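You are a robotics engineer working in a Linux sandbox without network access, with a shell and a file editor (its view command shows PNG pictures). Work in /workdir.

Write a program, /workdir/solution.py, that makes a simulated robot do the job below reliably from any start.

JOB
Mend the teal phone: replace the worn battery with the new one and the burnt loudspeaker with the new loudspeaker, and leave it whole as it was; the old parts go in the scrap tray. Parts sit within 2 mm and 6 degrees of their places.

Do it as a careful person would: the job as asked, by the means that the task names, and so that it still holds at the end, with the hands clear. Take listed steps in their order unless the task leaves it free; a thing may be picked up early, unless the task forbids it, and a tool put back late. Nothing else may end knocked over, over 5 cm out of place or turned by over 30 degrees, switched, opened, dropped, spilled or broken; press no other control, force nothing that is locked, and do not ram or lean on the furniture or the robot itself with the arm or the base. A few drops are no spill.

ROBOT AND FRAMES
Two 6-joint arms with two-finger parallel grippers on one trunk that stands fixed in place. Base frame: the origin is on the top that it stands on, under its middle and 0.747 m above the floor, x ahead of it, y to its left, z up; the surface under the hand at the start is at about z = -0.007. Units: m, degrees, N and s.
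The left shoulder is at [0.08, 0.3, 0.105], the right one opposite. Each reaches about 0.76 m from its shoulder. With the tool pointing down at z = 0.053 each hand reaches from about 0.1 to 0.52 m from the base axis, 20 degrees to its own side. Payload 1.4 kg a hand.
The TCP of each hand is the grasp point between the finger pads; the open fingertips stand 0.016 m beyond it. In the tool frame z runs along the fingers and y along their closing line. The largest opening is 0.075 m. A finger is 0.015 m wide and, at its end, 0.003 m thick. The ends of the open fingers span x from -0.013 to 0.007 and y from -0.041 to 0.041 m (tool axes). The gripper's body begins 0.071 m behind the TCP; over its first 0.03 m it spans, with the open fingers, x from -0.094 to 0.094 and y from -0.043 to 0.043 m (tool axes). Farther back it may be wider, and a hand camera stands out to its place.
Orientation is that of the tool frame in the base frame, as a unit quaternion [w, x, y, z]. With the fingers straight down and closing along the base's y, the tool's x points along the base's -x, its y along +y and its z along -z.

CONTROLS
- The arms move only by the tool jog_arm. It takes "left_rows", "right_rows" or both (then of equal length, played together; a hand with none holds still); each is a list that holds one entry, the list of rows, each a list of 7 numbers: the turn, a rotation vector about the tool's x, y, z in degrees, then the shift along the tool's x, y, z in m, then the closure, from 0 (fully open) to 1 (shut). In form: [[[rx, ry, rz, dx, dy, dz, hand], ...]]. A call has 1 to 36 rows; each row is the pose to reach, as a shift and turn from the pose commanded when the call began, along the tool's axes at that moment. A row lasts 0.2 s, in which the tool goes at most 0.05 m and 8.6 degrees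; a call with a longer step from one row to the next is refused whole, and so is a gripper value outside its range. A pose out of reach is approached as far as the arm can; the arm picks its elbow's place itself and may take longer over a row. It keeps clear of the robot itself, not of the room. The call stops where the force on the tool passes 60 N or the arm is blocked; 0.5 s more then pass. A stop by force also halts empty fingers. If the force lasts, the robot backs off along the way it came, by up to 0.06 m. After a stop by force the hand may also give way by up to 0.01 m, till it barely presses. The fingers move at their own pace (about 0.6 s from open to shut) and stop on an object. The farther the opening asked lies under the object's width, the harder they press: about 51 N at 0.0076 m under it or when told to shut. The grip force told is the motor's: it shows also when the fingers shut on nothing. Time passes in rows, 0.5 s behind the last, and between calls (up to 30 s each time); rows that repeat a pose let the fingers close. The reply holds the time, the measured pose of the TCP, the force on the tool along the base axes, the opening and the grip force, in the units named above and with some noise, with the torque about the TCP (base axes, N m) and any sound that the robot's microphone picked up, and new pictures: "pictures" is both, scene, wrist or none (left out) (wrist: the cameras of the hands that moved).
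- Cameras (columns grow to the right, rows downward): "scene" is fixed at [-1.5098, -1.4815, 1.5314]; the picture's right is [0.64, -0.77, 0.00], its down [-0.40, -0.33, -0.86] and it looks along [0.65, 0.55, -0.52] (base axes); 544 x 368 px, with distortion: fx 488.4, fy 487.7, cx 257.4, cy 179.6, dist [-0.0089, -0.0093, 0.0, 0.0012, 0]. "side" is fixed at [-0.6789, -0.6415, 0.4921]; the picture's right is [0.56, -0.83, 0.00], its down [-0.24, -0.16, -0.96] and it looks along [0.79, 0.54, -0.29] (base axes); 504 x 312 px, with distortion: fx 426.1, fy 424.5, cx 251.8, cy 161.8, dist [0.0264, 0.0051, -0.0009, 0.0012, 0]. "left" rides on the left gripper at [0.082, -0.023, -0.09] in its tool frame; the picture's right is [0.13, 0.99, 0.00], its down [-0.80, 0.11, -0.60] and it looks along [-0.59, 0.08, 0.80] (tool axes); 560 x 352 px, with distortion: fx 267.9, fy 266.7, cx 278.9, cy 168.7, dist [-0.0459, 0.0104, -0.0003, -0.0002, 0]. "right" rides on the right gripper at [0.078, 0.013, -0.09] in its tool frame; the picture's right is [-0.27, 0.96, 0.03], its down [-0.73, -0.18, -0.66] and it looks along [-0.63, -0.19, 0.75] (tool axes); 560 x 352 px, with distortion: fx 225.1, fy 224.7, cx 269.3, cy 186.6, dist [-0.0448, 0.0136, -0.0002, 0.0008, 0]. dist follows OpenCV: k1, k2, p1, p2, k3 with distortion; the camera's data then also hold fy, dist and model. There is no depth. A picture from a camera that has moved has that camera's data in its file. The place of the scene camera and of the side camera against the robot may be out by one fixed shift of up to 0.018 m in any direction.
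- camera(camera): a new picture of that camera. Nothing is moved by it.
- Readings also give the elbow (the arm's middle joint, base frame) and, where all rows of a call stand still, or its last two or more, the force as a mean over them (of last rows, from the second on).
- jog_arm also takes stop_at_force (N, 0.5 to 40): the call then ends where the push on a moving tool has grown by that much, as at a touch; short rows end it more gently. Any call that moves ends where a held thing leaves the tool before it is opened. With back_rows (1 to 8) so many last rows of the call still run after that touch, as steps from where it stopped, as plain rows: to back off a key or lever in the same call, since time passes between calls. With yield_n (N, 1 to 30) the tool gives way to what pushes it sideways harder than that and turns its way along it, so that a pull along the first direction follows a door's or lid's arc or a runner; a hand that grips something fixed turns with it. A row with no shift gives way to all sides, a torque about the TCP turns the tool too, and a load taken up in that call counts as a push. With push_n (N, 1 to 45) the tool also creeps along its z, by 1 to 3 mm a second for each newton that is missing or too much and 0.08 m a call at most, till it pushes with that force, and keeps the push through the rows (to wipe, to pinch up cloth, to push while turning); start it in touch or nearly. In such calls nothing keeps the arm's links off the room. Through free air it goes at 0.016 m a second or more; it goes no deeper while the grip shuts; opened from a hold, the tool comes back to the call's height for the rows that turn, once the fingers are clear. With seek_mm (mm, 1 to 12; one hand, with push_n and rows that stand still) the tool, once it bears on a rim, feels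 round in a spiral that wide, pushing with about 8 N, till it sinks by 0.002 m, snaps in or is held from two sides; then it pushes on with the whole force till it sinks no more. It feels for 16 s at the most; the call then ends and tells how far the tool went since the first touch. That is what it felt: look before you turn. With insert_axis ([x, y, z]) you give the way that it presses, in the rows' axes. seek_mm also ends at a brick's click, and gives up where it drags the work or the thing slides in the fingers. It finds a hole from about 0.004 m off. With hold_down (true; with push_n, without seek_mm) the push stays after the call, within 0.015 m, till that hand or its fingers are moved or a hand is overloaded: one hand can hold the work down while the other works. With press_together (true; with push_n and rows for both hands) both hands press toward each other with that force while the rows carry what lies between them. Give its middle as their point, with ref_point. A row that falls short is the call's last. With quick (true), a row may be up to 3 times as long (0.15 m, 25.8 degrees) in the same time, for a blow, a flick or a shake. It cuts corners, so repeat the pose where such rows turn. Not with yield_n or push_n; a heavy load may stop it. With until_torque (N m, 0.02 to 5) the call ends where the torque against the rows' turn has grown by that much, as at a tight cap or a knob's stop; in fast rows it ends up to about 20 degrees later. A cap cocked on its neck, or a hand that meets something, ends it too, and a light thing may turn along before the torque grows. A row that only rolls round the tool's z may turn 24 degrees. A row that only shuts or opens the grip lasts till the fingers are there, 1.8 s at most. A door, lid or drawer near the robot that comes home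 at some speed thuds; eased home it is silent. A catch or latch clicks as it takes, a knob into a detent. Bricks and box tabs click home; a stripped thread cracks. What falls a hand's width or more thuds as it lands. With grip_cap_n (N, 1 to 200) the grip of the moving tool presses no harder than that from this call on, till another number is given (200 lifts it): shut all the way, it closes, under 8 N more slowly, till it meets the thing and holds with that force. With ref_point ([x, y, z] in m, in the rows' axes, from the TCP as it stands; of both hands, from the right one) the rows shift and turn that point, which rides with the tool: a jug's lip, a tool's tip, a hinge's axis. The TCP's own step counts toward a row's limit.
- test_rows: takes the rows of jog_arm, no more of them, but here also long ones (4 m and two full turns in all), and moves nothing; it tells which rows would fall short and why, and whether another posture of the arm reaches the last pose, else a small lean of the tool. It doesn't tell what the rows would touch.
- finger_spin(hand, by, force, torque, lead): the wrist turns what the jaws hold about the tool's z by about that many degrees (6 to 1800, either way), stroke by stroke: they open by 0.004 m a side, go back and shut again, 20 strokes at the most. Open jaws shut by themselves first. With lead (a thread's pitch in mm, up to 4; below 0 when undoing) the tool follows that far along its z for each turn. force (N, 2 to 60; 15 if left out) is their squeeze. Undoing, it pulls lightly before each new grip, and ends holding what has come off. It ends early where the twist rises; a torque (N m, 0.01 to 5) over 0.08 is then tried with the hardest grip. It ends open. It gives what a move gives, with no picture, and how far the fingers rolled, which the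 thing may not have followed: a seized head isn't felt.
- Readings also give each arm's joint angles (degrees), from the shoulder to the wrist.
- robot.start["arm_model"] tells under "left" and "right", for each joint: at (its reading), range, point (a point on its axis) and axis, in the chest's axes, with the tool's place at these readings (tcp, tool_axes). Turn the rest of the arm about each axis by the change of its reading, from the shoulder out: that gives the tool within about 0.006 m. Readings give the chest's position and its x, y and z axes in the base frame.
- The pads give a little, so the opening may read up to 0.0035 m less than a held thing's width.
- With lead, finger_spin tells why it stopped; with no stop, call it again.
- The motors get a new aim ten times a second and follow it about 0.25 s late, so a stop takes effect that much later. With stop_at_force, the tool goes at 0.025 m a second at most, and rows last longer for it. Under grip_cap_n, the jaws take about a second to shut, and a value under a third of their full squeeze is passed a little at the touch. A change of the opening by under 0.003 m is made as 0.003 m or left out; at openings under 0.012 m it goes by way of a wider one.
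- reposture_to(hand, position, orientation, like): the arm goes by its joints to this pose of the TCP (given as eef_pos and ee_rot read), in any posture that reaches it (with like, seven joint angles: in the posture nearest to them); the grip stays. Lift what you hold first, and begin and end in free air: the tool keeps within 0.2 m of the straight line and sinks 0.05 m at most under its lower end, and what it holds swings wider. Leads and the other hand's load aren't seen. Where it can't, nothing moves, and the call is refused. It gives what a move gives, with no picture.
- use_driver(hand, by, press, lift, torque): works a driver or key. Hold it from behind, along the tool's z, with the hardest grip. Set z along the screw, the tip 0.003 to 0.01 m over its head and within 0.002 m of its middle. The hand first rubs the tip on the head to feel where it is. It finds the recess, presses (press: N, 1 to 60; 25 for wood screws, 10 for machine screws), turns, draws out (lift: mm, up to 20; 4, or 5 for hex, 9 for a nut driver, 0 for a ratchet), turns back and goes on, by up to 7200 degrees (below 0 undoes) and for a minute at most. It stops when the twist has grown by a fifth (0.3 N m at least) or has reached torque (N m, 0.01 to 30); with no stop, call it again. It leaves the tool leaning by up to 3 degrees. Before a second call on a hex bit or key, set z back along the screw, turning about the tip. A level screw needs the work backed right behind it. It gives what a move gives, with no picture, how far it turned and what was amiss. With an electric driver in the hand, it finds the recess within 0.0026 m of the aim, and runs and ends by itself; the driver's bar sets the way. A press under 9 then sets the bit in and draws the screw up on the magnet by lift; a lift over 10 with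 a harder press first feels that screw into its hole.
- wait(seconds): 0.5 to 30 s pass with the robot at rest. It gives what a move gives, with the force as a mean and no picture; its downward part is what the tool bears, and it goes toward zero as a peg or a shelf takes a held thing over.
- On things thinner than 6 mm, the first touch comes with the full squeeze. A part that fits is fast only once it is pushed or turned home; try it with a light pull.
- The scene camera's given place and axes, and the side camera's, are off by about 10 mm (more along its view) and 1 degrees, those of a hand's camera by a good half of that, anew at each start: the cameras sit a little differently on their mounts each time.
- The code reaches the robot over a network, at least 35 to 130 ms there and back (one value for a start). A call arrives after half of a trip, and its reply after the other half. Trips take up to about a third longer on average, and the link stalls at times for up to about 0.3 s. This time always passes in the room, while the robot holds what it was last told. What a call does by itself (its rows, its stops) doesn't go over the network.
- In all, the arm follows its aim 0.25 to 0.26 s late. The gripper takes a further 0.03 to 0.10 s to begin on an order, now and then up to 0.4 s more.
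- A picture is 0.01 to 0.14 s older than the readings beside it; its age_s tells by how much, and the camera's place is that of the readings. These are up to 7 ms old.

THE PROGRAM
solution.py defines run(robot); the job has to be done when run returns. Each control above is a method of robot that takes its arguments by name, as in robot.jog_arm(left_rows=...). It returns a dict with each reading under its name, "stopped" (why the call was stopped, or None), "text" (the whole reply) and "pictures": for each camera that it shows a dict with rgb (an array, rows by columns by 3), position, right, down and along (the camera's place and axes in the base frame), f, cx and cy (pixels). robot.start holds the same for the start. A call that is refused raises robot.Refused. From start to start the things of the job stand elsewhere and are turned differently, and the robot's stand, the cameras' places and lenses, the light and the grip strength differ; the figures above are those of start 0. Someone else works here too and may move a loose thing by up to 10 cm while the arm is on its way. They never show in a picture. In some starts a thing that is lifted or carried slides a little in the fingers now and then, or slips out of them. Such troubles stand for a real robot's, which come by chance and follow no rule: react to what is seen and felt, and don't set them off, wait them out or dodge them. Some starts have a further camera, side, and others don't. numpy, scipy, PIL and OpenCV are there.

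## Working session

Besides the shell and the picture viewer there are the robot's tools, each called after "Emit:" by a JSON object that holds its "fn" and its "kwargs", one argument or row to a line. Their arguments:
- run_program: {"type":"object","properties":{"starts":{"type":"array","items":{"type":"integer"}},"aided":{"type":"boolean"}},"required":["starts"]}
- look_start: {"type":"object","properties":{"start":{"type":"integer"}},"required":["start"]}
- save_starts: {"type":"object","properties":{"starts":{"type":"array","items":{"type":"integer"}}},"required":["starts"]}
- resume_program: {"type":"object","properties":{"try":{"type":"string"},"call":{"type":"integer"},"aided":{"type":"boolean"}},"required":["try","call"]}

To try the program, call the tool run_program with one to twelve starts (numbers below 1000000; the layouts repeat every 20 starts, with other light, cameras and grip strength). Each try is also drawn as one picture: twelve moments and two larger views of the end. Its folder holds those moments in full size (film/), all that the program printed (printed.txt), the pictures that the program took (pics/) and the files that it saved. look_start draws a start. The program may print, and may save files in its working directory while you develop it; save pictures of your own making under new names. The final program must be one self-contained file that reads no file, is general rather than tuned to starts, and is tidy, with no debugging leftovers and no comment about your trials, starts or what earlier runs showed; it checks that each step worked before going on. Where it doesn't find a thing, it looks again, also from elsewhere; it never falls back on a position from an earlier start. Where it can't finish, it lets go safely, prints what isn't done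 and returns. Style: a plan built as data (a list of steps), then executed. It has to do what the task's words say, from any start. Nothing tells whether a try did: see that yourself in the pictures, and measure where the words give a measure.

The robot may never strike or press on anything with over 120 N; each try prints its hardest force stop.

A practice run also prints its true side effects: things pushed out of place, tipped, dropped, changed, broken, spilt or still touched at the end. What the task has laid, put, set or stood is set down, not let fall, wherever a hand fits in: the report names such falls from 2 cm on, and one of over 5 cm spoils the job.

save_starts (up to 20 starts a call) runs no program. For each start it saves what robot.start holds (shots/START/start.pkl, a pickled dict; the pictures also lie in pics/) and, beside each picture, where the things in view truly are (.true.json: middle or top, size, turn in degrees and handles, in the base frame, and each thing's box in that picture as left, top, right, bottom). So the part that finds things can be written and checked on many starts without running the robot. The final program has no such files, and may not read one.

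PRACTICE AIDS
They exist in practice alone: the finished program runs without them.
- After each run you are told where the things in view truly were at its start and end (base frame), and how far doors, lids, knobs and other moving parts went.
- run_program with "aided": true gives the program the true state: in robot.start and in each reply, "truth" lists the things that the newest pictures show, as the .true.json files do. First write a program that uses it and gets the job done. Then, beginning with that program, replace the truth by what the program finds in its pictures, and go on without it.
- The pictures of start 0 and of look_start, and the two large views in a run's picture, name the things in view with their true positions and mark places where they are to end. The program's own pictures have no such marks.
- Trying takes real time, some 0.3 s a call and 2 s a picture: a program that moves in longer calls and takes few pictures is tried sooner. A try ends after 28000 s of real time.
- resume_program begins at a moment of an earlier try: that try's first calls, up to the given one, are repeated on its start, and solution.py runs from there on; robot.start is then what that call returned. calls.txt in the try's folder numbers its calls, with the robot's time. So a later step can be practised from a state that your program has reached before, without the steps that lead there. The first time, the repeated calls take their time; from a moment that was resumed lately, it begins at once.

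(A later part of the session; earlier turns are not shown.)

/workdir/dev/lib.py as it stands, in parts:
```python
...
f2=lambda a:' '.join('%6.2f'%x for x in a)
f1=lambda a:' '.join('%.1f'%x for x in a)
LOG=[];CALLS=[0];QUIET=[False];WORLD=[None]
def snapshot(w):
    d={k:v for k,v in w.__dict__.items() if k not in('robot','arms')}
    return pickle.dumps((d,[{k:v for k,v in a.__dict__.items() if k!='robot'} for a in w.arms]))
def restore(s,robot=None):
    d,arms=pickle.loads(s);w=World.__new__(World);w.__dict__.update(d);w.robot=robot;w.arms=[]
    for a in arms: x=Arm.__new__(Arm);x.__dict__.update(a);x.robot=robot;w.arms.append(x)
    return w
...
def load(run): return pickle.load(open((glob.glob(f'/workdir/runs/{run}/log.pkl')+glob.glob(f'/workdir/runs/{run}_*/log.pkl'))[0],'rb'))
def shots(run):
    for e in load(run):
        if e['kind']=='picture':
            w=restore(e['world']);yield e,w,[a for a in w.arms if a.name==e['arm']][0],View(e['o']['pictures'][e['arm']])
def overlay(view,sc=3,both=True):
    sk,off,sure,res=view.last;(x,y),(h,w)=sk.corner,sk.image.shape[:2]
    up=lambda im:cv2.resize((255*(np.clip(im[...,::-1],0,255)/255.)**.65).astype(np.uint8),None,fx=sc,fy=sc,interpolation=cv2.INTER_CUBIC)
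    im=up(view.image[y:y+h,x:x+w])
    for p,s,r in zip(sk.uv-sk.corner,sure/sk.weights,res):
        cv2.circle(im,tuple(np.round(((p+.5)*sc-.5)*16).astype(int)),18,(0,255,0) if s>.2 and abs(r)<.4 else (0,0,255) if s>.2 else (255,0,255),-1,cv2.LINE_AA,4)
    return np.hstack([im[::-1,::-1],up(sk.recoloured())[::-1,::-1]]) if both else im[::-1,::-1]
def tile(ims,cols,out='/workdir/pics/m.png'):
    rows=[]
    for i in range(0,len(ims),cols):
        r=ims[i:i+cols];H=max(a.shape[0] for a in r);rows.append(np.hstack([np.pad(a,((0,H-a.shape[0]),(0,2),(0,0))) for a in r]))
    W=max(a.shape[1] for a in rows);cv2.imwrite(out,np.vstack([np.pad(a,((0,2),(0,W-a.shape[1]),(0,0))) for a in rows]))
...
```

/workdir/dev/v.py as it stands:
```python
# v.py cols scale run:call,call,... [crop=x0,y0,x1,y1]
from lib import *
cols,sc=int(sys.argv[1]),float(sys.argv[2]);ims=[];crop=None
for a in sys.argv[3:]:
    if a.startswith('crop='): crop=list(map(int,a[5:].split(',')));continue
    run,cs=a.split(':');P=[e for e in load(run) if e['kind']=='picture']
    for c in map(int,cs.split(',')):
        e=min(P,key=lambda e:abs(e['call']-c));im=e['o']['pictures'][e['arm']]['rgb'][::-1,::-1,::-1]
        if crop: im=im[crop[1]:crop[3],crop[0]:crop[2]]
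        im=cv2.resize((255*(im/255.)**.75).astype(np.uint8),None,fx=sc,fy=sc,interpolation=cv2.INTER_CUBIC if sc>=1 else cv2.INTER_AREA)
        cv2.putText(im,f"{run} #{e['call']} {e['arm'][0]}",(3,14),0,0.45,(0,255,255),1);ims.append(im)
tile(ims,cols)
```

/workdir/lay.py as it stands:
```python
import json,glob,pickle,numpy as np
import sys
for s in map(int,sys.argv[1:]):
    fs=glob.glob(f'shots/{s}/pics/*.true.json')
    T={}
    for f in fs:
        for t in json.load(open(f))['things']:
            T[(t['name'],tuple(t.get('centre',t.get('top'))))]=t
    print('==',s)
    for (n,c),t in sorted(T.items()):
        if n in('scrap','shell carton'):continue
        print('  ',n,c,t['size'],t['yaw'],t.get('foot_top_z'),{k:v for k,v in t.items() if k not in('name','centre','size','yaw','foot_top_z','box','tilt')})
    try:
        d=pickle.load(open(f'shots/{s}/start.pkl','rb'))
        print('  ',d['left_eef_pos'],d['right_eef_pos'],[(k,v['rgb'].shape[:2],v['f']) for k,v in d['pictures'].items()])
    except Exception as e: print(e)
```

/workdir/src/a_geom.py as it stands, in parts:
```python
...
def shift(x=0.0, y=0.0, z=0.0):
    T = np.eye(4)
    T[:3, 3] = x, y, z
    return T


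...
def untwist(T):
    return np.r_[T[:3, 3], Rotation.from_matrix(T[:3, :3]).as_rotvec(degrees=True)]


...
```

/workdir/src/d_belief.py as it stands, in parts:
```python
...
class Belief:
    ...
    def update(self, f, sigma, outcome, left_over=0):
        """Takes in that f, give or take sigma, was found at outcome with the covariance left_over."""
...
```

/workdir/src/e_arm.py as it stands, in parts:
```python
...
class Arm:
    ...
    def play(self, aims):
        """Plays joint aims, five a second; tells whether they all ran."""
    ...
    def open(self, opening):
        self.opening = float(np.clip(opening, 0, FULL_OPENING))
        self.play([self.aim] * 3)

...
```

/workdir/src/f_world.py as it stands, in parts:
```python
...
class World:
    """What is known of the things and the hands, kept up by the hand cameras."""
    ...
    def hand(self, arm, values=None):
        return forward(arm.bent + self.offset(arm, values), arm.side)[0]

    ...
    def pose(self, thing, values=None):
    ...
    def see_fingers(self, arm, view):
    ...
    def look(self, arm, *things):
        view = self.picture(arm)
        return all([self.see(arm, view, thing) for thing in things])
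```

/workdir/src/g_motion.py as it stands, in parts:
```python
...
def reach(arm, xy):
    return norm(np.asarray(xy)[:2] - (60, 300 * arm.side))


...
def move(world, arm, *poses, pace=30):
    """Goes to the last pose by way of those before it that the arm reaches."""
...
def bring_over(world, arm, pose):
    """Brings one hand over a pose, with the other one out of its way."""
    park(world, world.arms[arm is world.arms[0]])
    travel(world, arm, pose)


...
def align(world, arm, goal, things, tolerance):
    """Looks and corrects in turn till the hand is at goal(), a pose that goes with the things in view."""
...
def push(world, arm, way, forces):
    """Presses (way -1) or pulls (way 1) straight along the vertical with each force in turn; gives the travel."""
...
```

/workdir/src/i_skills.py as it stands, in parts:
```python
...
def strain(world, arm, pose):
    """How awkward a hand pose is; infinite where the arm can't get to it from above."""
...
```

```bash
cd /workdir; grep -n "pull" runs/01[0-5]*/printed.txt runs/00*/printed.txt | cut -c1-220 | awk -F: '{print}' | head -70; cd dev; python3 v.py 1 2.5 021_start13:76
```

```text
runs/010_start0/printed.txt:45:pull left t 36.9 p [336.9  32.3  44.2] dq [-0.03 -0.45  1.1  -0.79 -0.34  0.28] F [-2.4  2.4  0.2] gap 0.0608 50.7 
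runs/010_start0/printed.txt:46:pull left t 37.7 p [336.9  32.3  44.4] dq [-0.03 -0.33  1.53 -1.33 -0.34  0.28] F [-4.7  1.7 -2.7] gap 0.0608 50.7 
runs/010_start0/printed.txt:47:pull left t 38.5 p [336.8  32.4  44.6] dq [-0.03 -0.12  1.88 -1.74 -0.33  0.28] F [-5.5  2.6 -3.1] gap 0.0608 50.9 
runs/010_start0/printed.txt:48:pull left t 39.3 p [336.7  32.5  44.9] dq [-0.02  0.09  2.19 -2.11 -0.32  0.28] F [-6.   3.7 -4.4] gap 0.0608 50.4 
runs/010_start0/printed.txt:49:pull left t 40.1 p [336.7  32.4  44.9] dq [-0.03  0.32  2.53 -2.54 -0.34  0.28] F [-6.3  3.6 -6.5] gap 0.0608 50.5 
runs/010_start0/printed.txt:50:pull left t 40.9 p [336.8  32.5  45.1] dq [-0.04  0.63  2.7  -2.8  -0.35  0.27] F [-4.3  5.9 -8.5] gap 0.0608 51.1 
runs/010_start0/printed.txt:51:pull left t 41.6 p [338.4  31.   54.5] dq [-0.02  0.67  1.13 -1.49 -0.34  0.28] F [-1.8  1.2 -1.5] gap 0.0608 50.9 {'heard': 'pop'}
runs/010_start0/printed.txt:52:pull left t 42.4 p [337.7  31.8  57.5] dq [-0.04  0.73  1.06 -1.16 -0.34  0.27] F [-0.6  1.1 -2.1] gap 0.0608 50.9 
runs/010_start0/printed.txt:53:pull left t 43.2 p [338.   31.3  60.7] dq [-0.03  0.81  0.92 -1.12 -0.35  0.27] F [-1.8  1.4 -1.4] gap 0.0608 51.0 
runs/010_start0/printed.txt:54:pull left t 44.0 p [338.3  31.3  64.1] dq [-0.05  0.82  0.78 -1.   -0.35  0.27] F [-1.5  0.7 -1. ] gap 0.0608 50.4 
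runs/012_start0/printed.txt:41:pull left t 76.9 p [294.7  39.2  44.7] dq [-0.01  1.46  0.01 -0.36 -0.23  0.03] F [ 0.9 -0.2 -1.4] gap 0.0568 51.2 
runs/012_start0/printed.txt:42:pull left t 77.7 p [294.3  39.5  44.8] dq [-0.01  1.59  0.51 -0.88 -0.23  0.04] F [ 0.5 -0.6 -2. ] gap 0.0568 51.4 
runs/012_start0/printed.txt:43:pull left t 78.5 p [294.1  39.4  45. ] dq [ 0.03  1.71  0.99 -1.45 -0.24  0.05] F [ 0.5 -1.3  0.1] gap 0.0568 50.5 
runs/012_start0/printed.txt:44:pull left t 79.8 p [293.7  39.8  49.2] dq [ 0.    1.55  0.95 -1.2  -0.29  0.04] F [ 0.1 -0.4 -1.6] gap 0.0552 50.9 {'heard': 'pop'}
runs/012_start0/printed.txt:45:pull left t 80.6 p [293.   40.4  49.8] dq [ 0.    1.58  1.48 -1.61 -0.31  0.04] F [ 0.2 -1.4 -0.9] gap 0.0552 50.8 
runs/012_start0/printed.txt:83:pull left t 110.2 p [406.9  21.9  48.3] dq [ 0.24 -0.58  0.73 -0.76 -0.26  0.51] F [-4.9  2.6  0.4] gap 0.0552 51.4 
runs/012_start0/printed.txt:84:pull left t 111.0 p [406.8  22.   48.4] dq [ 0.24 -0.34  0.99 -1.03 -0.26  0.51] F [-6.6  2.6 -2.8] gap 0.0552 51.3 
runs/012_start0/printed.txt:85:pull left t 111.8 p [408.1  20.9  54.7] dq [ 0.25 -0.37  0.27 -0.74 -0.28  0.52] F [-3.3  1.6 -1.9] gap 0.0552 50.4 {'heard': 'pop'}
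runs/014_start0/printed.txt:22:pull left t 168.0 p [340.2  31.3  46.4] dq [-0.03 -0.52  0.42 -0.25  0.32  0.13] F [-0.6  0.8  0.1] gap 0.0492 51.0 
runs/014_start0/printed.txt:23:pull left t 168.8 p [339.9  31.6  46.8] dq [-0.05 -0.47  0.96 -0.79  0.3   0.13] F [-2.2  2.  -1.2] gap 0.0492 51.0 
runs/014_start0/printed.txt:24:pull left t 169.6 p [339.6  31.9  47. ] dq [-0.04 -0.36  1.43 -1.26  0.31  0.13] F [-2.7  2.2 -3. ] gap 0.0492 50.9 
runs/014_start0/printed.txt:25:pull left t 170.3 p [341.   31.4  50.7] dq [-0.11 -0.07  0.82 -0.93  0.34  0.1 ] F [-1.6  1.2 -0.9] gap 0.0492 50.9 {'heard': 'pop'}
runs/014_start0/printed.txt:26:pull left t 171.1 p [340.9  31.   52.7] dq [-0.07 -0.03  0.99 -1.18  0.32  0.12] F [-2.5  2.5 -1.4] gap 0.0492 51.0 
runs/014_start0/printed.txt:55:pull left t 196.2 p [341.   32.1  45.6] dq [ 0.14 -1.67 -1.23 -0.15 -0.41  0.25] F [ 1.7 -1.1  9.3] gap 0.0488 50.6 
runs/014_start0/printed.txt:56:pull left t 197.0 p [340.5  32.4  45.8] dq [ 0.15 -1.57 -0.74 -0.65 -0.4   0.26] F [ 0.7 -0.2  7.7] gap 0.0488 50.6 
runs/014_start0/printed.txt:57:pull left t 197.8 p [340.4  32.7  45.8] dq [ 0.13 -1.42 -0.28 -1.18 -0.42  0.25] F [ 0.  -0.4  6. ] gap 0.0488 50.8 
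runs/014_start0/printed.txt:58:pull left t 198.6 p [340.1  32.9  46. ] dq [ 0.12 -1.31  0.2  -1.7  -0.41  0.24] F [-1.2 -0.2  2.8] gap 0.0488 51.3 
runs/014_start0/printed.txt:59:pull left t 199.4 p [339.9  33.   46.2] dq [ 0.12 -1.19  0.66 -2.24 -0.44  0.25] F [-1.9  0.9  0.9] gap 0.0488 50.5 
runs/014_start0/printed.txt:60:pull left t 200.2 p [339.4  32.7  46.4] dq [ 0.19 -1.11  1.19 -2.83 -0.44  0.29] F [-2.6 -0.3 -1.8] gap 0.0488 50.9 
runs/014_start0/printed.txt:61:pull left t 201.0 p [339.7  33.1  46.6] dq [ 0.14 -0.97  1.61 -3.35 -0.41  0.25] F [-3.5 -0.1 -2.7] gap 0.0488 50.9 
runs/014_start0/printed.txt:62:pull left t 201.8 p [339.8  33.   46.7] dq [ 0.15 -0.68  1.84 -3.68 -0.4   0.25] F [-4.7  0.7 -5.4] gap 0.0488 50.9 
runs/014_start0/printed.txt:63:pull left t 202.6 p [339.5  32.8  46.8] dq [ 0.19 -0.46  2.17 -4.09 -0.42  0.23] F [-4.6  1.2 -6.9] gap 0.0488 50.3 
runs/014_start0/printed.txt:64:pull left t 203.3 p [339.9  33.   47.1] dq [ 0.12 -0.15  2.32 -4.36 -0.42  0.25] F [-4.2  1.8 -8.1] gap 0.0488 50.5 
runs/014_start0/printed.txt:65:pull left t 204.2 p [340.   33.   47.1] dq [ 0.12  0.08  2.65 -4.79 -0.41  0.25] F [-4.3  2.8 -8.7] gap 0.0488 50.6 
runs/014_start0/printed.txt:66:pull left t 204.9 p [336.9  35.9  58.1] dq [ 0.09  0.26  0.7  -1.57 -0.4   0.27] F [-1.9  1.6 -1.9] gap 0.0488 50.6 {'heard': 'pop'}
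runs/014_start0/printed.txt:99:pull left t 234.5 p [339.9  31.6  44.4] dq [-0.04 -3.16 -2.76  0.16 -1.49  0.11] F [ 0.9 -1.1 14. ] gap 0.0488 50.9 
runs/014_start0/printed.txt:100:pull left t 235.3 p [340.   32.1  44.6] dq [-0.1  -2.97 -2.41 -0.3  -1.47  0.13] F [ 1.7 -1.2 13.6] gap 0.0488 50.6 
runs/014_start0/printed.txt:101:pull left t 236.1 p [339.7  32.5  45. ] dq [-0.11 -2.83 -2.01 -0.76 -1.49  0.13] F [ 1.1 -0.2 12.8] gap 0.0488 50.7 
runs/014_start0/printed.txt:102:pull left t 236.9 p [339.7  32.6  45. ] dq [-0.12 -2.68 -1.56 -1.33 -1.48  0.12] F [ 0.5 -0.8 11. ] gap 0.0488 51.0 
runs/014_start0/printed.txt:103:pull left t 237.7 p [339.5  32.9  45.2] dq [-0.12 -2.53 -1.15 -1.84 -1.45  0.12] F [ 0.6 -0.4  9.2] gap 0.0488 50.4 
runs/014_start0/printed.txt:104:pull left t 238.4 p [339.   32.5  45.4] dq [-0.04 -2.4  -0.69 -2.42 -1.47  0.11] F [-1.4  0.6  5.6] gap 0.0488 50.6 
runs/014_start0/printed.txt:105:pull left t 239.2 p [339.2  32.9  45.5] dq [-0.1  -2.26 -0.26 -2.96 -1.46  0.13] F [-1.2  0.5  3.6] gap 0.0488 51.0 
runs/014_start0/printed.txt:106:pull left t 240.0 p [339.2  32.8  45.6] dq [-0.1  -2.03  0.05 -3.42 -1.48  0.13] F [-2.   1.5  0.6] gap 0.0488 51.3 
runs/014_start0/printed.txt:107:pull left t 240.8 p [339.3  32.9  45.7] dq [-0.11 -1.81  0.38 -3.88 -1.45  0.13] F [-3.9  0.9  0.2] gap 0.0488 50.6 
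runs/014_start0/printed.txt:108:pull left t 241.6 p [339.2  32.8  45.9] dq [-0.1  -1.36  0.37 -4.   -1.48  0.13] F [-2.5  3.1 -1.3] gap 0.0488 50.1 
runs/014_start0/printed.txt:109:pull left t 242.4 p [339.3  32.8  46.1] dq [-0.12 -1.16  0.7  -4.46 -1.5   0.12] F [-3.1  1.8 -2. ] gap 0.0488 50.5 
runs/014_start0/printed.txt:110:pull left t 243.2 p [339.4  32.8  46.3] dq [-0.12 -0.95  1.01 -4.89 -1.48  0.06] F [-3.4  1.6 -4.2] gap 0.0488 50.0 
runs/014_start0/printed.txt:111:pull left t 244.0 p [339.1  32.4  46.5] dq [-0.05 -0.61  1.15 -5.13 -1.5   0.14] F [-3.4  4.8 -5.1] gap 0.0488 50.7 
runs/014_start0/printed.txt:112:pull left t 244.8 p [339.2  32.6  46.5] dq [-0.08 -0.26  1.32 -5.39 -1.5   0.13] F [-3.3  3.3 -5.9] gap 0.0488 51.1 
runs/014_start0/printed.txt:145:pull left t 274.3 p [340.4  31.8  44.2] dq [ 0.14 -3.35 -3.23  0.23 -0.87  0.35] F [ 2.4 -3.5 16.8] gap 0.0488 51.5 
runs/014_start0/printed.txt:146:pull left t 275.1 p [340.3  31.9  44.5] dq [ 0.14 -3.22 -2.8  -0.35 -0.87  0.35] F [ 2.6 -3.  15.6] gap 0.0488 50.8 
runs/014_start0/printed.txt:147:pull left t 275.9 p [340.1  32.   44.7] dq [ 0.13 -3.02 -2.46 -0.81 -0.89  0.35] F [ 2.5 -3.3 14.4] gap 0.0488 50.6 
runs/014_start0/printed.txt:148:pull left t 276.7 p [339.9  32.3  45. ] dq [ 0.12 -2.88 -2.05 -1.31 -0.88  0.34] F [ 2.4 -1.7 12.9] gap 0.0488 50.7 
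runs/014_start0/printed.txt:149:pull left t 277.5 p [339.5  32.6  45.1] dq [ 0.13 -2.7  -1.65 -1.74 -0.88  0.35] F [ 0.8 -1.7 11.3] gap 0.0488 50.6 
runs/014_start0/printed.txt:150:pull left t 278.3 p [339.5  32.9  45. ] dq [ 0.09 -2.53 -1.19 -2.33 -0.87  0.37] F [ 0.1 -0.5  8.9] gap 0.0488 50.4 
runs/014_start0/printed.txt:151:pull left t 279.1 p [339.4  33.1  45.2] dq [ 0.07 -2.37 -0.78 -2.85 -0.9   0.31] F [-1.8 -1.9  7.6] gap 0.0488 50.6 
runs/014_start0/printed.txt:152:pull left t 279.9 p [339.4  33.1  45.3] dq [ 0.07 -2.25 -0.33 -3.44 -0.9   0.3 ] F [ 0.  -1.8  5.4] gap 0.0488 50.3 
runs/014_start0/printed.txt:153:pull left t 280.6 p [339.4  33.2  45.5] dq [ 0.06 -2.15  0.17 -4.05 -0.9   0.3 ] F [-1.4 -1.   3.5] gap 0.0488 50.3 
runs/014_start0/printed.txt:154:pull left t 281.4 p [339.3  33.1  45.8] dq [ 0.09 -2.    0.56 -4.57 -0.9   0.27] F [-1.3 -0.5  0.4] gap 0.0488 50.6 
runs/014_start0/printed.txt:155:pull left t 282.2 p [339.2  33.   45.8] dq [ 0.12 -1.67  0.75 -4.89 -0.89  0.28] F [-4.2  1.5 -0.6] gap 0.0488 50.2 
runs/014_start0/printed.txt:156:pull left t 283.0 p [339.2  33.   46. ] dq [ 0.11 -1.58  1.24 -5.49 -0.89  0.27] F [-2.9  0.4 -1.7] gap 0.0488 51.1 
runs/014_start0/printed.txt:157:pull left t 283.8 p [339.2  33.   46. ] dq [ 0.1  -1.39  1.63 -6.   -0.91  0.27] F [-3.3  0.7 -3.7] gap 0.0488 50.4 
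runs/014_start0/printed.txt:158:pull left t 284.6 p [339.5  33.3  46.3] dq [ 0.06 -1.14  1.88 -6.35 -0.87  0.29] F [-4.2  2.5 -5.4] gap 0.0488 50.6 
runs/014_start0/printed.txt:191:pull left t 314.1 p [333.3  31.6  45.5] dq [-0.19 -2.84 -2.64  0.06 -1.47  0.08] F [ 4.  -2.6 11.2] gap 0.0488 50.3 
runs/014_start0/printed.txt:192:pull left t 314.9 p [333.1  31.8  45.6] dq [-0.19 -2.63 -2.29 -0.4  -1.46  0.08] F [ 1.9 -2.   9.2] gap 0.0488 50.6 
runs/014_start0/printed.txt:193:pull left t 315.7 p [332.8  32.1  45.8] dq [-0.21 -2.48 -1.86 -0.88 -1.48  0.07] F [ 0.9 -1.6  8.3] gap 0.0488 50.9 
runs/014_start0/printed.txt:194:pull left t 316.5 p [332.7  32.6  46.1] dq [-0.25 -2.36 -1.41 -1.4  -1.46  0.06] F [ 0.1 -1.5  7.2] gap 0.0488 50.3 
runs/014_start0/printed.txt:195:pull left t 317.3 p [332.6  32.8  46.1] dq [-0.25 -2.2  -0.97 -1.94 -1.46  0.05] F [ 1.9 -1.3  6.5] gap 0.0488 50.7 
runs/014_start0/printed.txt:196:pull left t 318.1 p [332.5  32.7  46.3] dq [-0.23 -2.07 -0.52 -2.53 -1.46  0.06] F [0.2 0.6 4.5] gap 0.0488 50.5 
runs/014_start0/printed.txt:197:pull left t 318.9 p [332.4  32.8  46.4] dq [-0.24 -1.93 -0.08 -3.08 -1.46  0.06] F [-1.3  0.1  3.5] gap 0.0488 50.6 
```

View /workdir/pics/m.png

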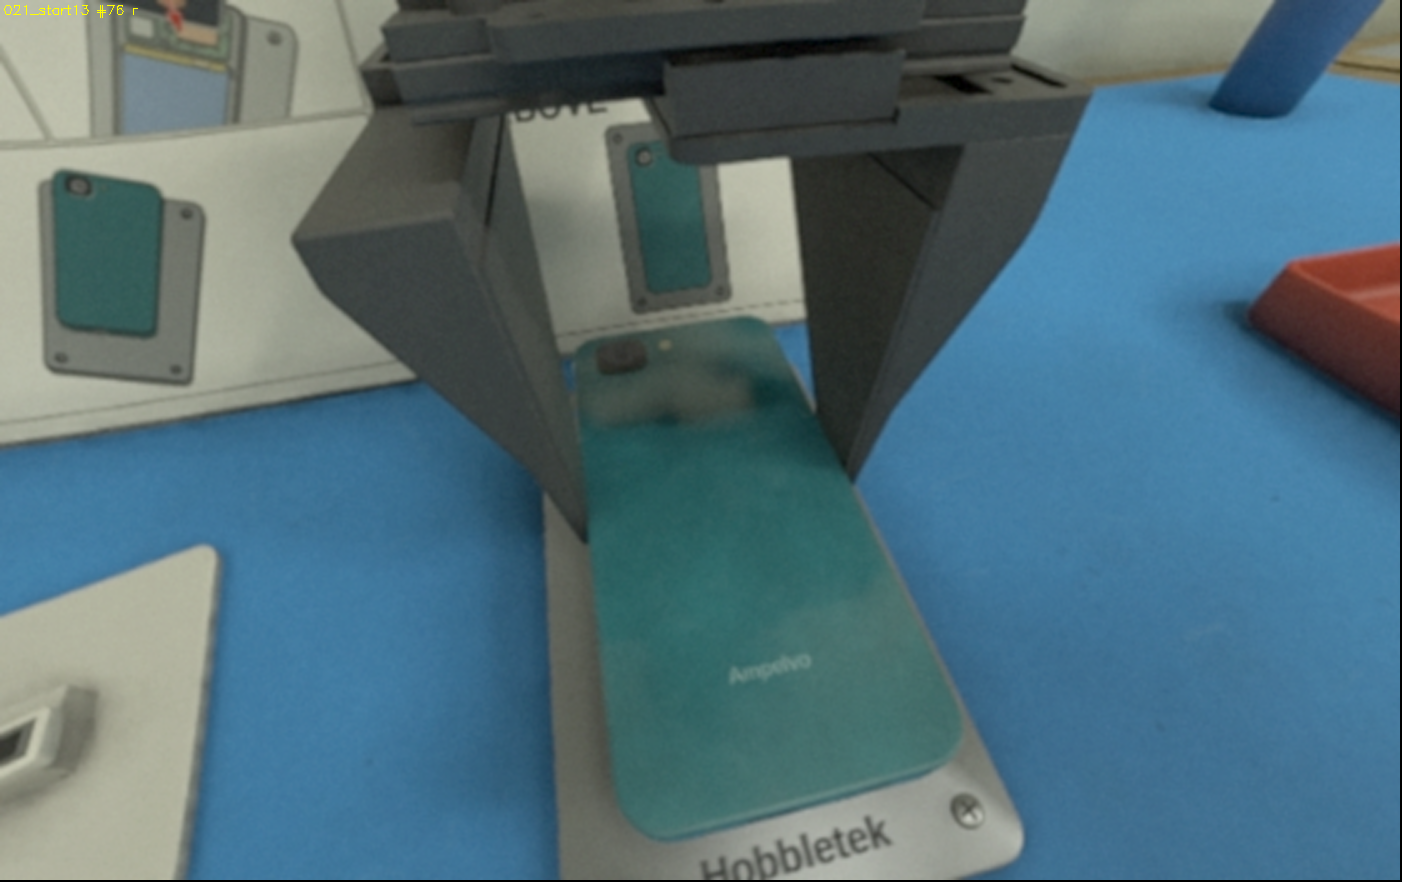

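```bash
cd /workdir; cat >> dev/lib.py <<'E'
def resume(run,call,robot):
    e=[e for e in load(run) if e['call']==call and 'world' in e][-1];CALLS[0]=call;WORLD[0]=restore(e['world'],robot);return WORLD[0]
def state(w): print('STATE',{k:f1(untwist(w.pose(k))) for k in w.loose|({'phone'}&set(w.belief.values))},'scale %.3f table %.1f'%(w.size,w.table),[f1(w.belief.values[n+' offset']) for n in('left','right')])
def steps(w,S):
    WORLD[0]=w
    for f,*a in S:
        print('STEP',f.__name__,a,'call',CALLS[0],'cpu %.0f'%time.process_time());LOG.append(dict(kind='step',call=CALLS[0],world=snapshot(w)))
        f(w,*a);state(w)
E
cat > solution.py <<'E'
import sys;sys.path.insert(0,'/workdir/dev')
from lib import *
@logged
def run(robot):
    w=World(robot);steps(w,[(survey,),(find_phone,),(calibrate,)])
    first=True
    for a in sorted(w.arms,key=lambda a:reach(a,w.pose('phone')[:,3])):
        at=lambda x,y,z:(lambda:w.pose('phone')@shift(x,y,z))
        x0=0 if first else -45
        if strain(w,a,at(x0,0,0)())>50: continue
        a.opening=72;bring_over(w,a,at(x0,0,0)());w.look(a,'phone')
        if first:
            align(w,a,at(0,0,3),['phone'],ROUGH);align(w,a,at(0,0,-3.5),['phone'],ROUGH);a.open(0);print('RES gap',a.gap,w.size)
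            w.belief.update(lambda v:61.65*(1+v['scale']/100)-.85,[.25],a.gap);w.look(a,'phone');print('RES size',w.size)
            a.open(70);move(w,a,at(0,0,12)(),pace=8);first=False
        for gap in(45,15):
            a.open(gap);w.look(a,'phone');align(w,a,at(x0,0,4),['phone'],ROUGH)
            for F,t in zip((1.5,4,8,14),push(w,a,-1,(1.5,4,8,14))):
                w.look(a,'phone');print('RES touch',a.name,gap,F,'%.1f'%t,f2(untwist(inv(w.pose('phone'))@w.hand(a))),'%.3f'%w.size)
            a.play([a.angles-SAG]*2);w.look(a,'phone');print('RES relax',a.name,gap,'     ',f2(untwist(inv(w.pose('phone'))@w.hand(a))),'%.3f'%w.size)
            move(w,a,at(x0,0,12)(),pace=8)
E
```

```text
(no output)
```

Emit:
{"fn": "run_program", "kwargs": {
  "starts": [13,0,1]
}}

```text
start 13: the program ran to its end; ended at 138 s after 95 calls; force stops 0; side effects: none; picture: runs/022_start13/film.png
truly, at the start (base frame, m): phone frame middle [0.343, -0.093, 0.028], turned -94.0 degrees; battery middle [0.333, 0.131, 0.011], turned -74.0 degrees; loudspeaker middle [0.338, 0.073, 0.011], turned 106.0 degrees; back shell middle [0.343, -0.093, 0.031], turned -94.0 degrees; scrap top [0.324, -0.414, 0.0], turned -95.0 degrees; scrap tray middle [0.324, -0.414, 0.009], turned -95.0 degrees; parts rest middle [0.337, 0.108, 0.002], turned -79.0 degrees; shell carton middle [0.631, 0.373, 0.083], turned -75.0 degrees; shell carton middle [0.633, 0.379, 0.048], turned -70.0 degrees; shell carton middle [0.634, 0.385, 0.014], turned -77.0 degrees; leaflet middle [0.547, -0.023, 0.126], turned -95.0 degrees; air duster can middle [0.586, -0.589, 0.082], turned -44.0 degrees
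truly, at the end (base frame, m): phone frame middle [0.343, -0.093, 0.028], turned -94.0 degrees; battery middle [0.333, 0.131, 0.011], turned -74.0 degrees; loudspeaker middle [0.338, 0.073, 0.011], turned 106.0 degrees; back shell middle [0.343, -0.093, 0.031], turned -94.0 degrees; scrap top [0.324, -0.414, 0.0], turned -95.0 degrees; leaflet middle [0.547, -0.023, 0.126], turned -95.0 degrees; parts rest middle [0.337, 0.108, 0.002], turned -79.0 degrees; scrap tray middle [0.324, -0.414, 0.009], turned -95.0 degrees

start 0: the program ran to its end; ended at 191 s after 135 calls; force stops 0; side effects: none; picture: runs/022_start0/film.png
truly, at the start (base frame, m): phone frame middle [0.35, 0.038, 0.026], turned -100.0 degrees; battery middle [0.287, 0.245, 0.007], turned 127.0 degrees; back shell middle [0.35, 0.038, 0.029], turned -100.0 degrees; scrap top [0.313, -0.282, -0.003], turned -97.0 degrees; scrap tray middle [0.313, -0.282, 0.006], turned -97.0 degrees; parts rest middle [0.295, 0.216, -0.001], turned -71.0 degrees; air duster can middle [0.584, -0.496, 0.083], turned -68.0 degrees; leaflet middle [0.602, -0.088, 0.116], turned -100.0 degrees; shell carton middle [0.723, 0.417, 0.077], turned -111.0 degrees; shell carton middle [0.728, 0.421, 0.044], turned -106.0 degrees; shell carton middle [0.732, 0.424, 0.01], turned -113.0 degrees
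truly, at the end (base frame, m): phone frame middle [0.35, 0.038, 0.026], turned -100.0 degrees; battery middle [0.287, 0.245, 0.007], turned 127.0 degrees; loudspeaker middle [0.309, 0.18, 0.007], turned 87.0 degrees; back shell middle [0.35, 0.038, 0.029], turned -100.0 degrees; scrap top [0.313, -0.282, -0.003], turned -97.0 degrees; parts rest middle [0.295, 0.216, -0.001], turned -71.0 degrees; leaflet middle [0.602, -0.088, 0.116], turned -100.0 degrees; scrap tray middle [0.313, -0.282, 0.006], turned -97.0 degrees

start 1: the program ran to its end; ended at 193 s after 138 calls; force stops 0; side effects: none; picture: runs/022_start1/film.png
truly, at the start (base frame, m): phone frame middle [0.359, -0.029, 0.033], turned -87.0 degrees; battery middle [0.454, 0.221, 0.013], turned -79.0 degrees; loudspeaker middle [0.461, 0.158, 0.013], turned -87.0 degrees; back shell middle [0.359, -0.029, 0.036], turned -87.0 degrees; scrap top [0.387, -0.347, 0.002], turned -80.0 degrees; scrap tray middle [0.387, -0.347, 0.01], turned -80.0 degrees; parts rest middle [0.455, 0.193, 0.005], turned -82.0 degrees; leaflet middle [0.584, -0.111, 0.125], turned -90.0 degrees; shell carton middle [0.574, 0.495, 0.081], turned -86.0 degrees; shell carton middle [0.577, 0.5, 0.048], turned -81.0 degrees; shell carton middle [0.579, 0.505, 0.015], turned -88.0 degrees; air duster can middle [0.653, -0.549, 0.085], turned -44.0 degrees
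truly, at the end (base frame, m): phone frame middle [0.359, -0.029, 0.033], turned -87.0 degrees; battery middle [0.454, 0.221, 0.013], turned -79.0 degrees; loudspeaker middle [0.461, 0.158, 0.013], turned -87.0 degrees; back shell middle [0.359, -0.029, 0.036], turned -87.0 degrees; scrap top [0.387, -0.347, 0.002], turned -80.0 degrees; leaflet middle [0.584, -0.111, 0.125], turned -90.0 degrees; parts rest middle [0.455, 0.193, 0.005], turned -82.0 degrees; scrap tray middle [0.387, -0.347, 0.01], turned -80.0 degrees
```

```bash
cd /workdir; for d in runs/022*; do echo $d; grep "RES\|Setback\|Error" $d/trace.txt; done
```

```text
runs/022_start0
RES gap 60.8 0.9959017863439309
RES size 0.999197514005854
RES touch left 45 1.5 2.0  -0.75  -0.07   3.13  -0.03   0.22   0.22 0.999
RES touch left 45 4 3.9  -0.29  -0.34   1.64  -0.09   0.12   0.23 0.999
RES touch left 45 8 4.5  -0.36  -0.35   1.69  -0.06   0.10   0.23 0.999
RES touch left 45 14 5.5  -0.29  -0.34   1.53   0.08   0.04   0.25 0.999
RES relax left 45        -0.21  -0.33   1.56  -0.01   0.03   0.21 0.999
RES touch left 15 1.5 2.6  -1.04   0.19   1.63   0.07   0.23   0.00 0.999
RES touch left 15 4 3.0  -1.05   0.18   1.67   0.07   0.22  -0.01 0.999
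RES touch left 15 8 3.7  -1.04   0.20   1.60   0.05   0.24  -0.01 0.999
RES touch left 15 14 4.5  -1.06   0.18   1.60   0.03   0.24   0.02 0.999
RES relax left 15        -0.93   0.23   1.50   0.01   0.20   0.02 0.999
RES touch right 45 1.5 1.7 -46.29  -1.48   2.12  -0.27   0.03  -0.05 0.997
RES touch right 45 4 2.1 -46.17  -1.42   1.96  -0.29   0.06  -0.06 0.997
RES touch right 45 8 2.6 -46.22  -1.47   1.99  -0.12   0.02  -0.08 0.997
RES touch right 45 14 3.3 -46.20  -1.40   2.01  -0.17   0.15  -0.12 0.997
RES relax right 45       -45.76  -1.47   1.52  -0.09   0.05  -0.14 0.997
RES touch right 15 1.5 2.3 -46.19  -1.83   1.91  -0.32   0.62   0.25 0.997
RES touch right 15 4 2.7 -46.15  -1.80   1.89  -0.37   0.62   0.24 0.997
RES touch right 15 8 3.1 -46.24  -1.79   1.96  -0.31   0.67   0.22 0.997
RES touch right 15 14 4.0 -46.16  -1.78   1.83  -0.28   0.67   0.23 0.997
RES relax right 15       -45.81  -1.82   1.49  -0.20   0.68   0.19 0.997
runs/022_start1
RES gap 63.2 1.0329048651993276
RES size 1.0377394088367196
RES touch right 45 1.5 2.1  -1.81  -1.06   2.38  -0.37   0.55  -0.01 1.038
RES touch right 45 4 2.4  -1.76  -1.08   2.30  -0.39   0.51   0.01 1.037
RES touch right 45 8 2.9  -1.79  -1.00   2.24  -0.39   0.54   0.02 1.037
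RES touch right 45 14 3.5  -1.79  -1.00   2.19  -0.30   0.53   0.03 1.037
RES relax right 45        -1.47  -1.02   1.75  -0.20   0.49   0.04 1.037
RES touch right 15 1.5 3.0  -1.18  -0.87   2.17  -0.06   0.41  -0.02 1.037
RES touch right 15 4 3.3  -1.13  -0.87   2.15  -0.04   0.41  -0.02 1.037
RES touch right 15 8 3.8  -1.14  -0.86   2.13  -0.05   0.45  -0.00 1.037
RES touch right 15 14 4.5  -1.17  -0.86   2.12   0.02   0.48  -0.02 1.037
RES relax right 15        -0.90  -0.86   1.76   0.02   0.43   0.00 1.037
RES touch left 45 1.5 2.7 -45.92   1.52   2.00   0.48   0.22   0.05 1.036
RES touch left 45 4 3.4 -45.78   1.50   1.83   0.47   0.26   0.09 1.036
RES touch left 45 8 4.2 -45.82   1.52   1.79   0.45   0.26   0.08 1.036
RES touch left 45 14 5.6 -45.64   1.51   1.60   0.43   0.31   0.11 1.036
RES relax left 45       -45.72   1.47   1.76   0.47   0.25   0.11 1.035
RES touch left 15 1.5 2.1 -46.29   1.15   1.63   0.02   0.73   0.22 1.035
RES touch left 15 4 2.8 -46.32   1.16   1.59  -0.04   0.78   0.24 1.035
RES touch left 15 8 3.5 -46.33   1.15   1.58  -0.03   0.72   0.24 1.035
RES touch left 15 14 4.7 -46.28   1.14   1.51  -0.02   0.73   0.23 1.036
RES relax left 15       -46.19   1.15   1.48   0.03   0.68   0.19 1.035
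runs/022_start13
RES gap 58.6 0.9759839310719618
RES size 0.9662620599827072
RES touch right 45 1.5 1.1   0.59   0.03   3.32   0.33   0.33  -0.08 0.966
RES touch right 45 4 1.3   0.54   0.05   3.40   0.33   0.31  -0.05 0.966
RES touch right 45 8 1.6   0.46   0.06   3.51   0.34   0.33  -0.08 0.966
RES touch right 45 14 2.3   0.51   0.02   3.33   0.28   0.28  -0.10 0.966
RES relax right 45         0.69   0.00   3.16   0.31   0.32  -0.05 0.966
RES touch right 15 1.5 1.4   0.99   0.27   3.17   0.33   0.02   0.05 0.966
RES touch right 15 4 1.7   0.98   0.28   3.17   0.29   0.03   0.06 0.966
RES touch right 15 8 2.3   0.98   0.27   3.13   0.30  -0.00   0.07 0.966
RES touch right 15 14 2.9   0.93   0.31   3.17   0.33   0.00   0.02 0.966
RES relax right 15         1.09   0.28   3.03   0.35  -0.01   0.11 0.966
```

```bash
cd /workdir; python3 lay.py 13 | grep "shell\|battery\|speaker"; cd dev; cat > f1.py <<'E'
from lib import *
ims=[]
for run in sys.argv[1:]:
    for e,w,a,v in list(shots(run))[:8]:
        if e['call'] in(4,12): continue
        print(run,e['call'],a.name,a.gap,end=' ');w.see_fingers(a,v);i=w.belief.index[a.name+' mount']
        print('   ',f2(untwist(w.belief.values[a.name+' mount'])[:3]),f2(np.sqrt(np.diag(w.belief.covariance)[i])))
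        ims.append(overlay(v,1.5,False))
tile(ims,3)
E
python3 f1.py 022_start13; grep -m3 "gripper_force" -r ../runs/022_start13/calls.txt | head -3; python3 - <<'E'
from lib import *
for r in('022_start13','022_start0','022_start1'):
    print(r,[(e['gap'],e['o'][e['arm']+'_gripper_force']) for e in load(r) if e['kind']=='play' and e['o'][e['arm']+'_gripper_force']>20])
E
```

```text
   back shell (0.343, -0.093, 0.031) [0.059, 0.126, 0.008] -94.0 [0.027, 0.035] {}
   battery (0.333, 0.131, 0.011) [0.048, 0.061, 0.004] -74.0 [0.009, 0.013] {}
   loudspeaker (0.338, 0.073, 0.011) [0.02, 0.013, 0.004] 106.0 [0.009, 0.013] {}
022_start13 2 left 75.0       fit fingers        -8.13   8.84   2.94  -0.30  -0.14   0.20   0.00 score 0.72 share 1.00
    -66.29 -21.48 100.32   0.50   0.36   0.24   0.14   0.21   0.11
022_start13 6 left 50.0       fit fingers        -0.11   0.04   0.25  -0.07  -0.05  -0.09   0.00 score 0.77 share 1.00
    -66.14 -21.71 100.18   0.31   0.26   0.18   0.11   0.13   0.08
022_start13 8 left 25.0       fit fingers        -0.17   0.03   0.04   0.06  -0.02  -0.04   0.00 score 0.73 share 1.00
    -66.06 -21.71 100.17   0.23   0.22   0.17   0.10   0.10   0.07
022_start13 10 right 75.0       fit fingers        -6.87   0.95   2.51  -0.37  -0.40  -0.28   0.00 score 0.60 share 1.00
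    -75.91  17.36 105.00   0.55   0.42   0.26   0.17   0.21   0.12
022_start13 14 right 50.0       fit fingers        -0.07   0.02   0.03  -0.10  -0.03  -0.20   0.00 score 0.71 share 1.00
    -75.92  16.96 105.04   0.36   0.31   0.20   0.14   0.15   0.09
022_start13 16 right 25.0       fit fingers        -0.26  -0.00   0.27  -0.06  -0.08   0.04   0.00 score 0.60 share 1.00
    -75.74  16.96 104.95   0.27   0.27   0.19   0.12   0.11   0.07
022_start13 [(58.6, 58.5)]
022_start0 [(60.8, 51.3)]
022_start1 [(63.2, 50.7)]
```

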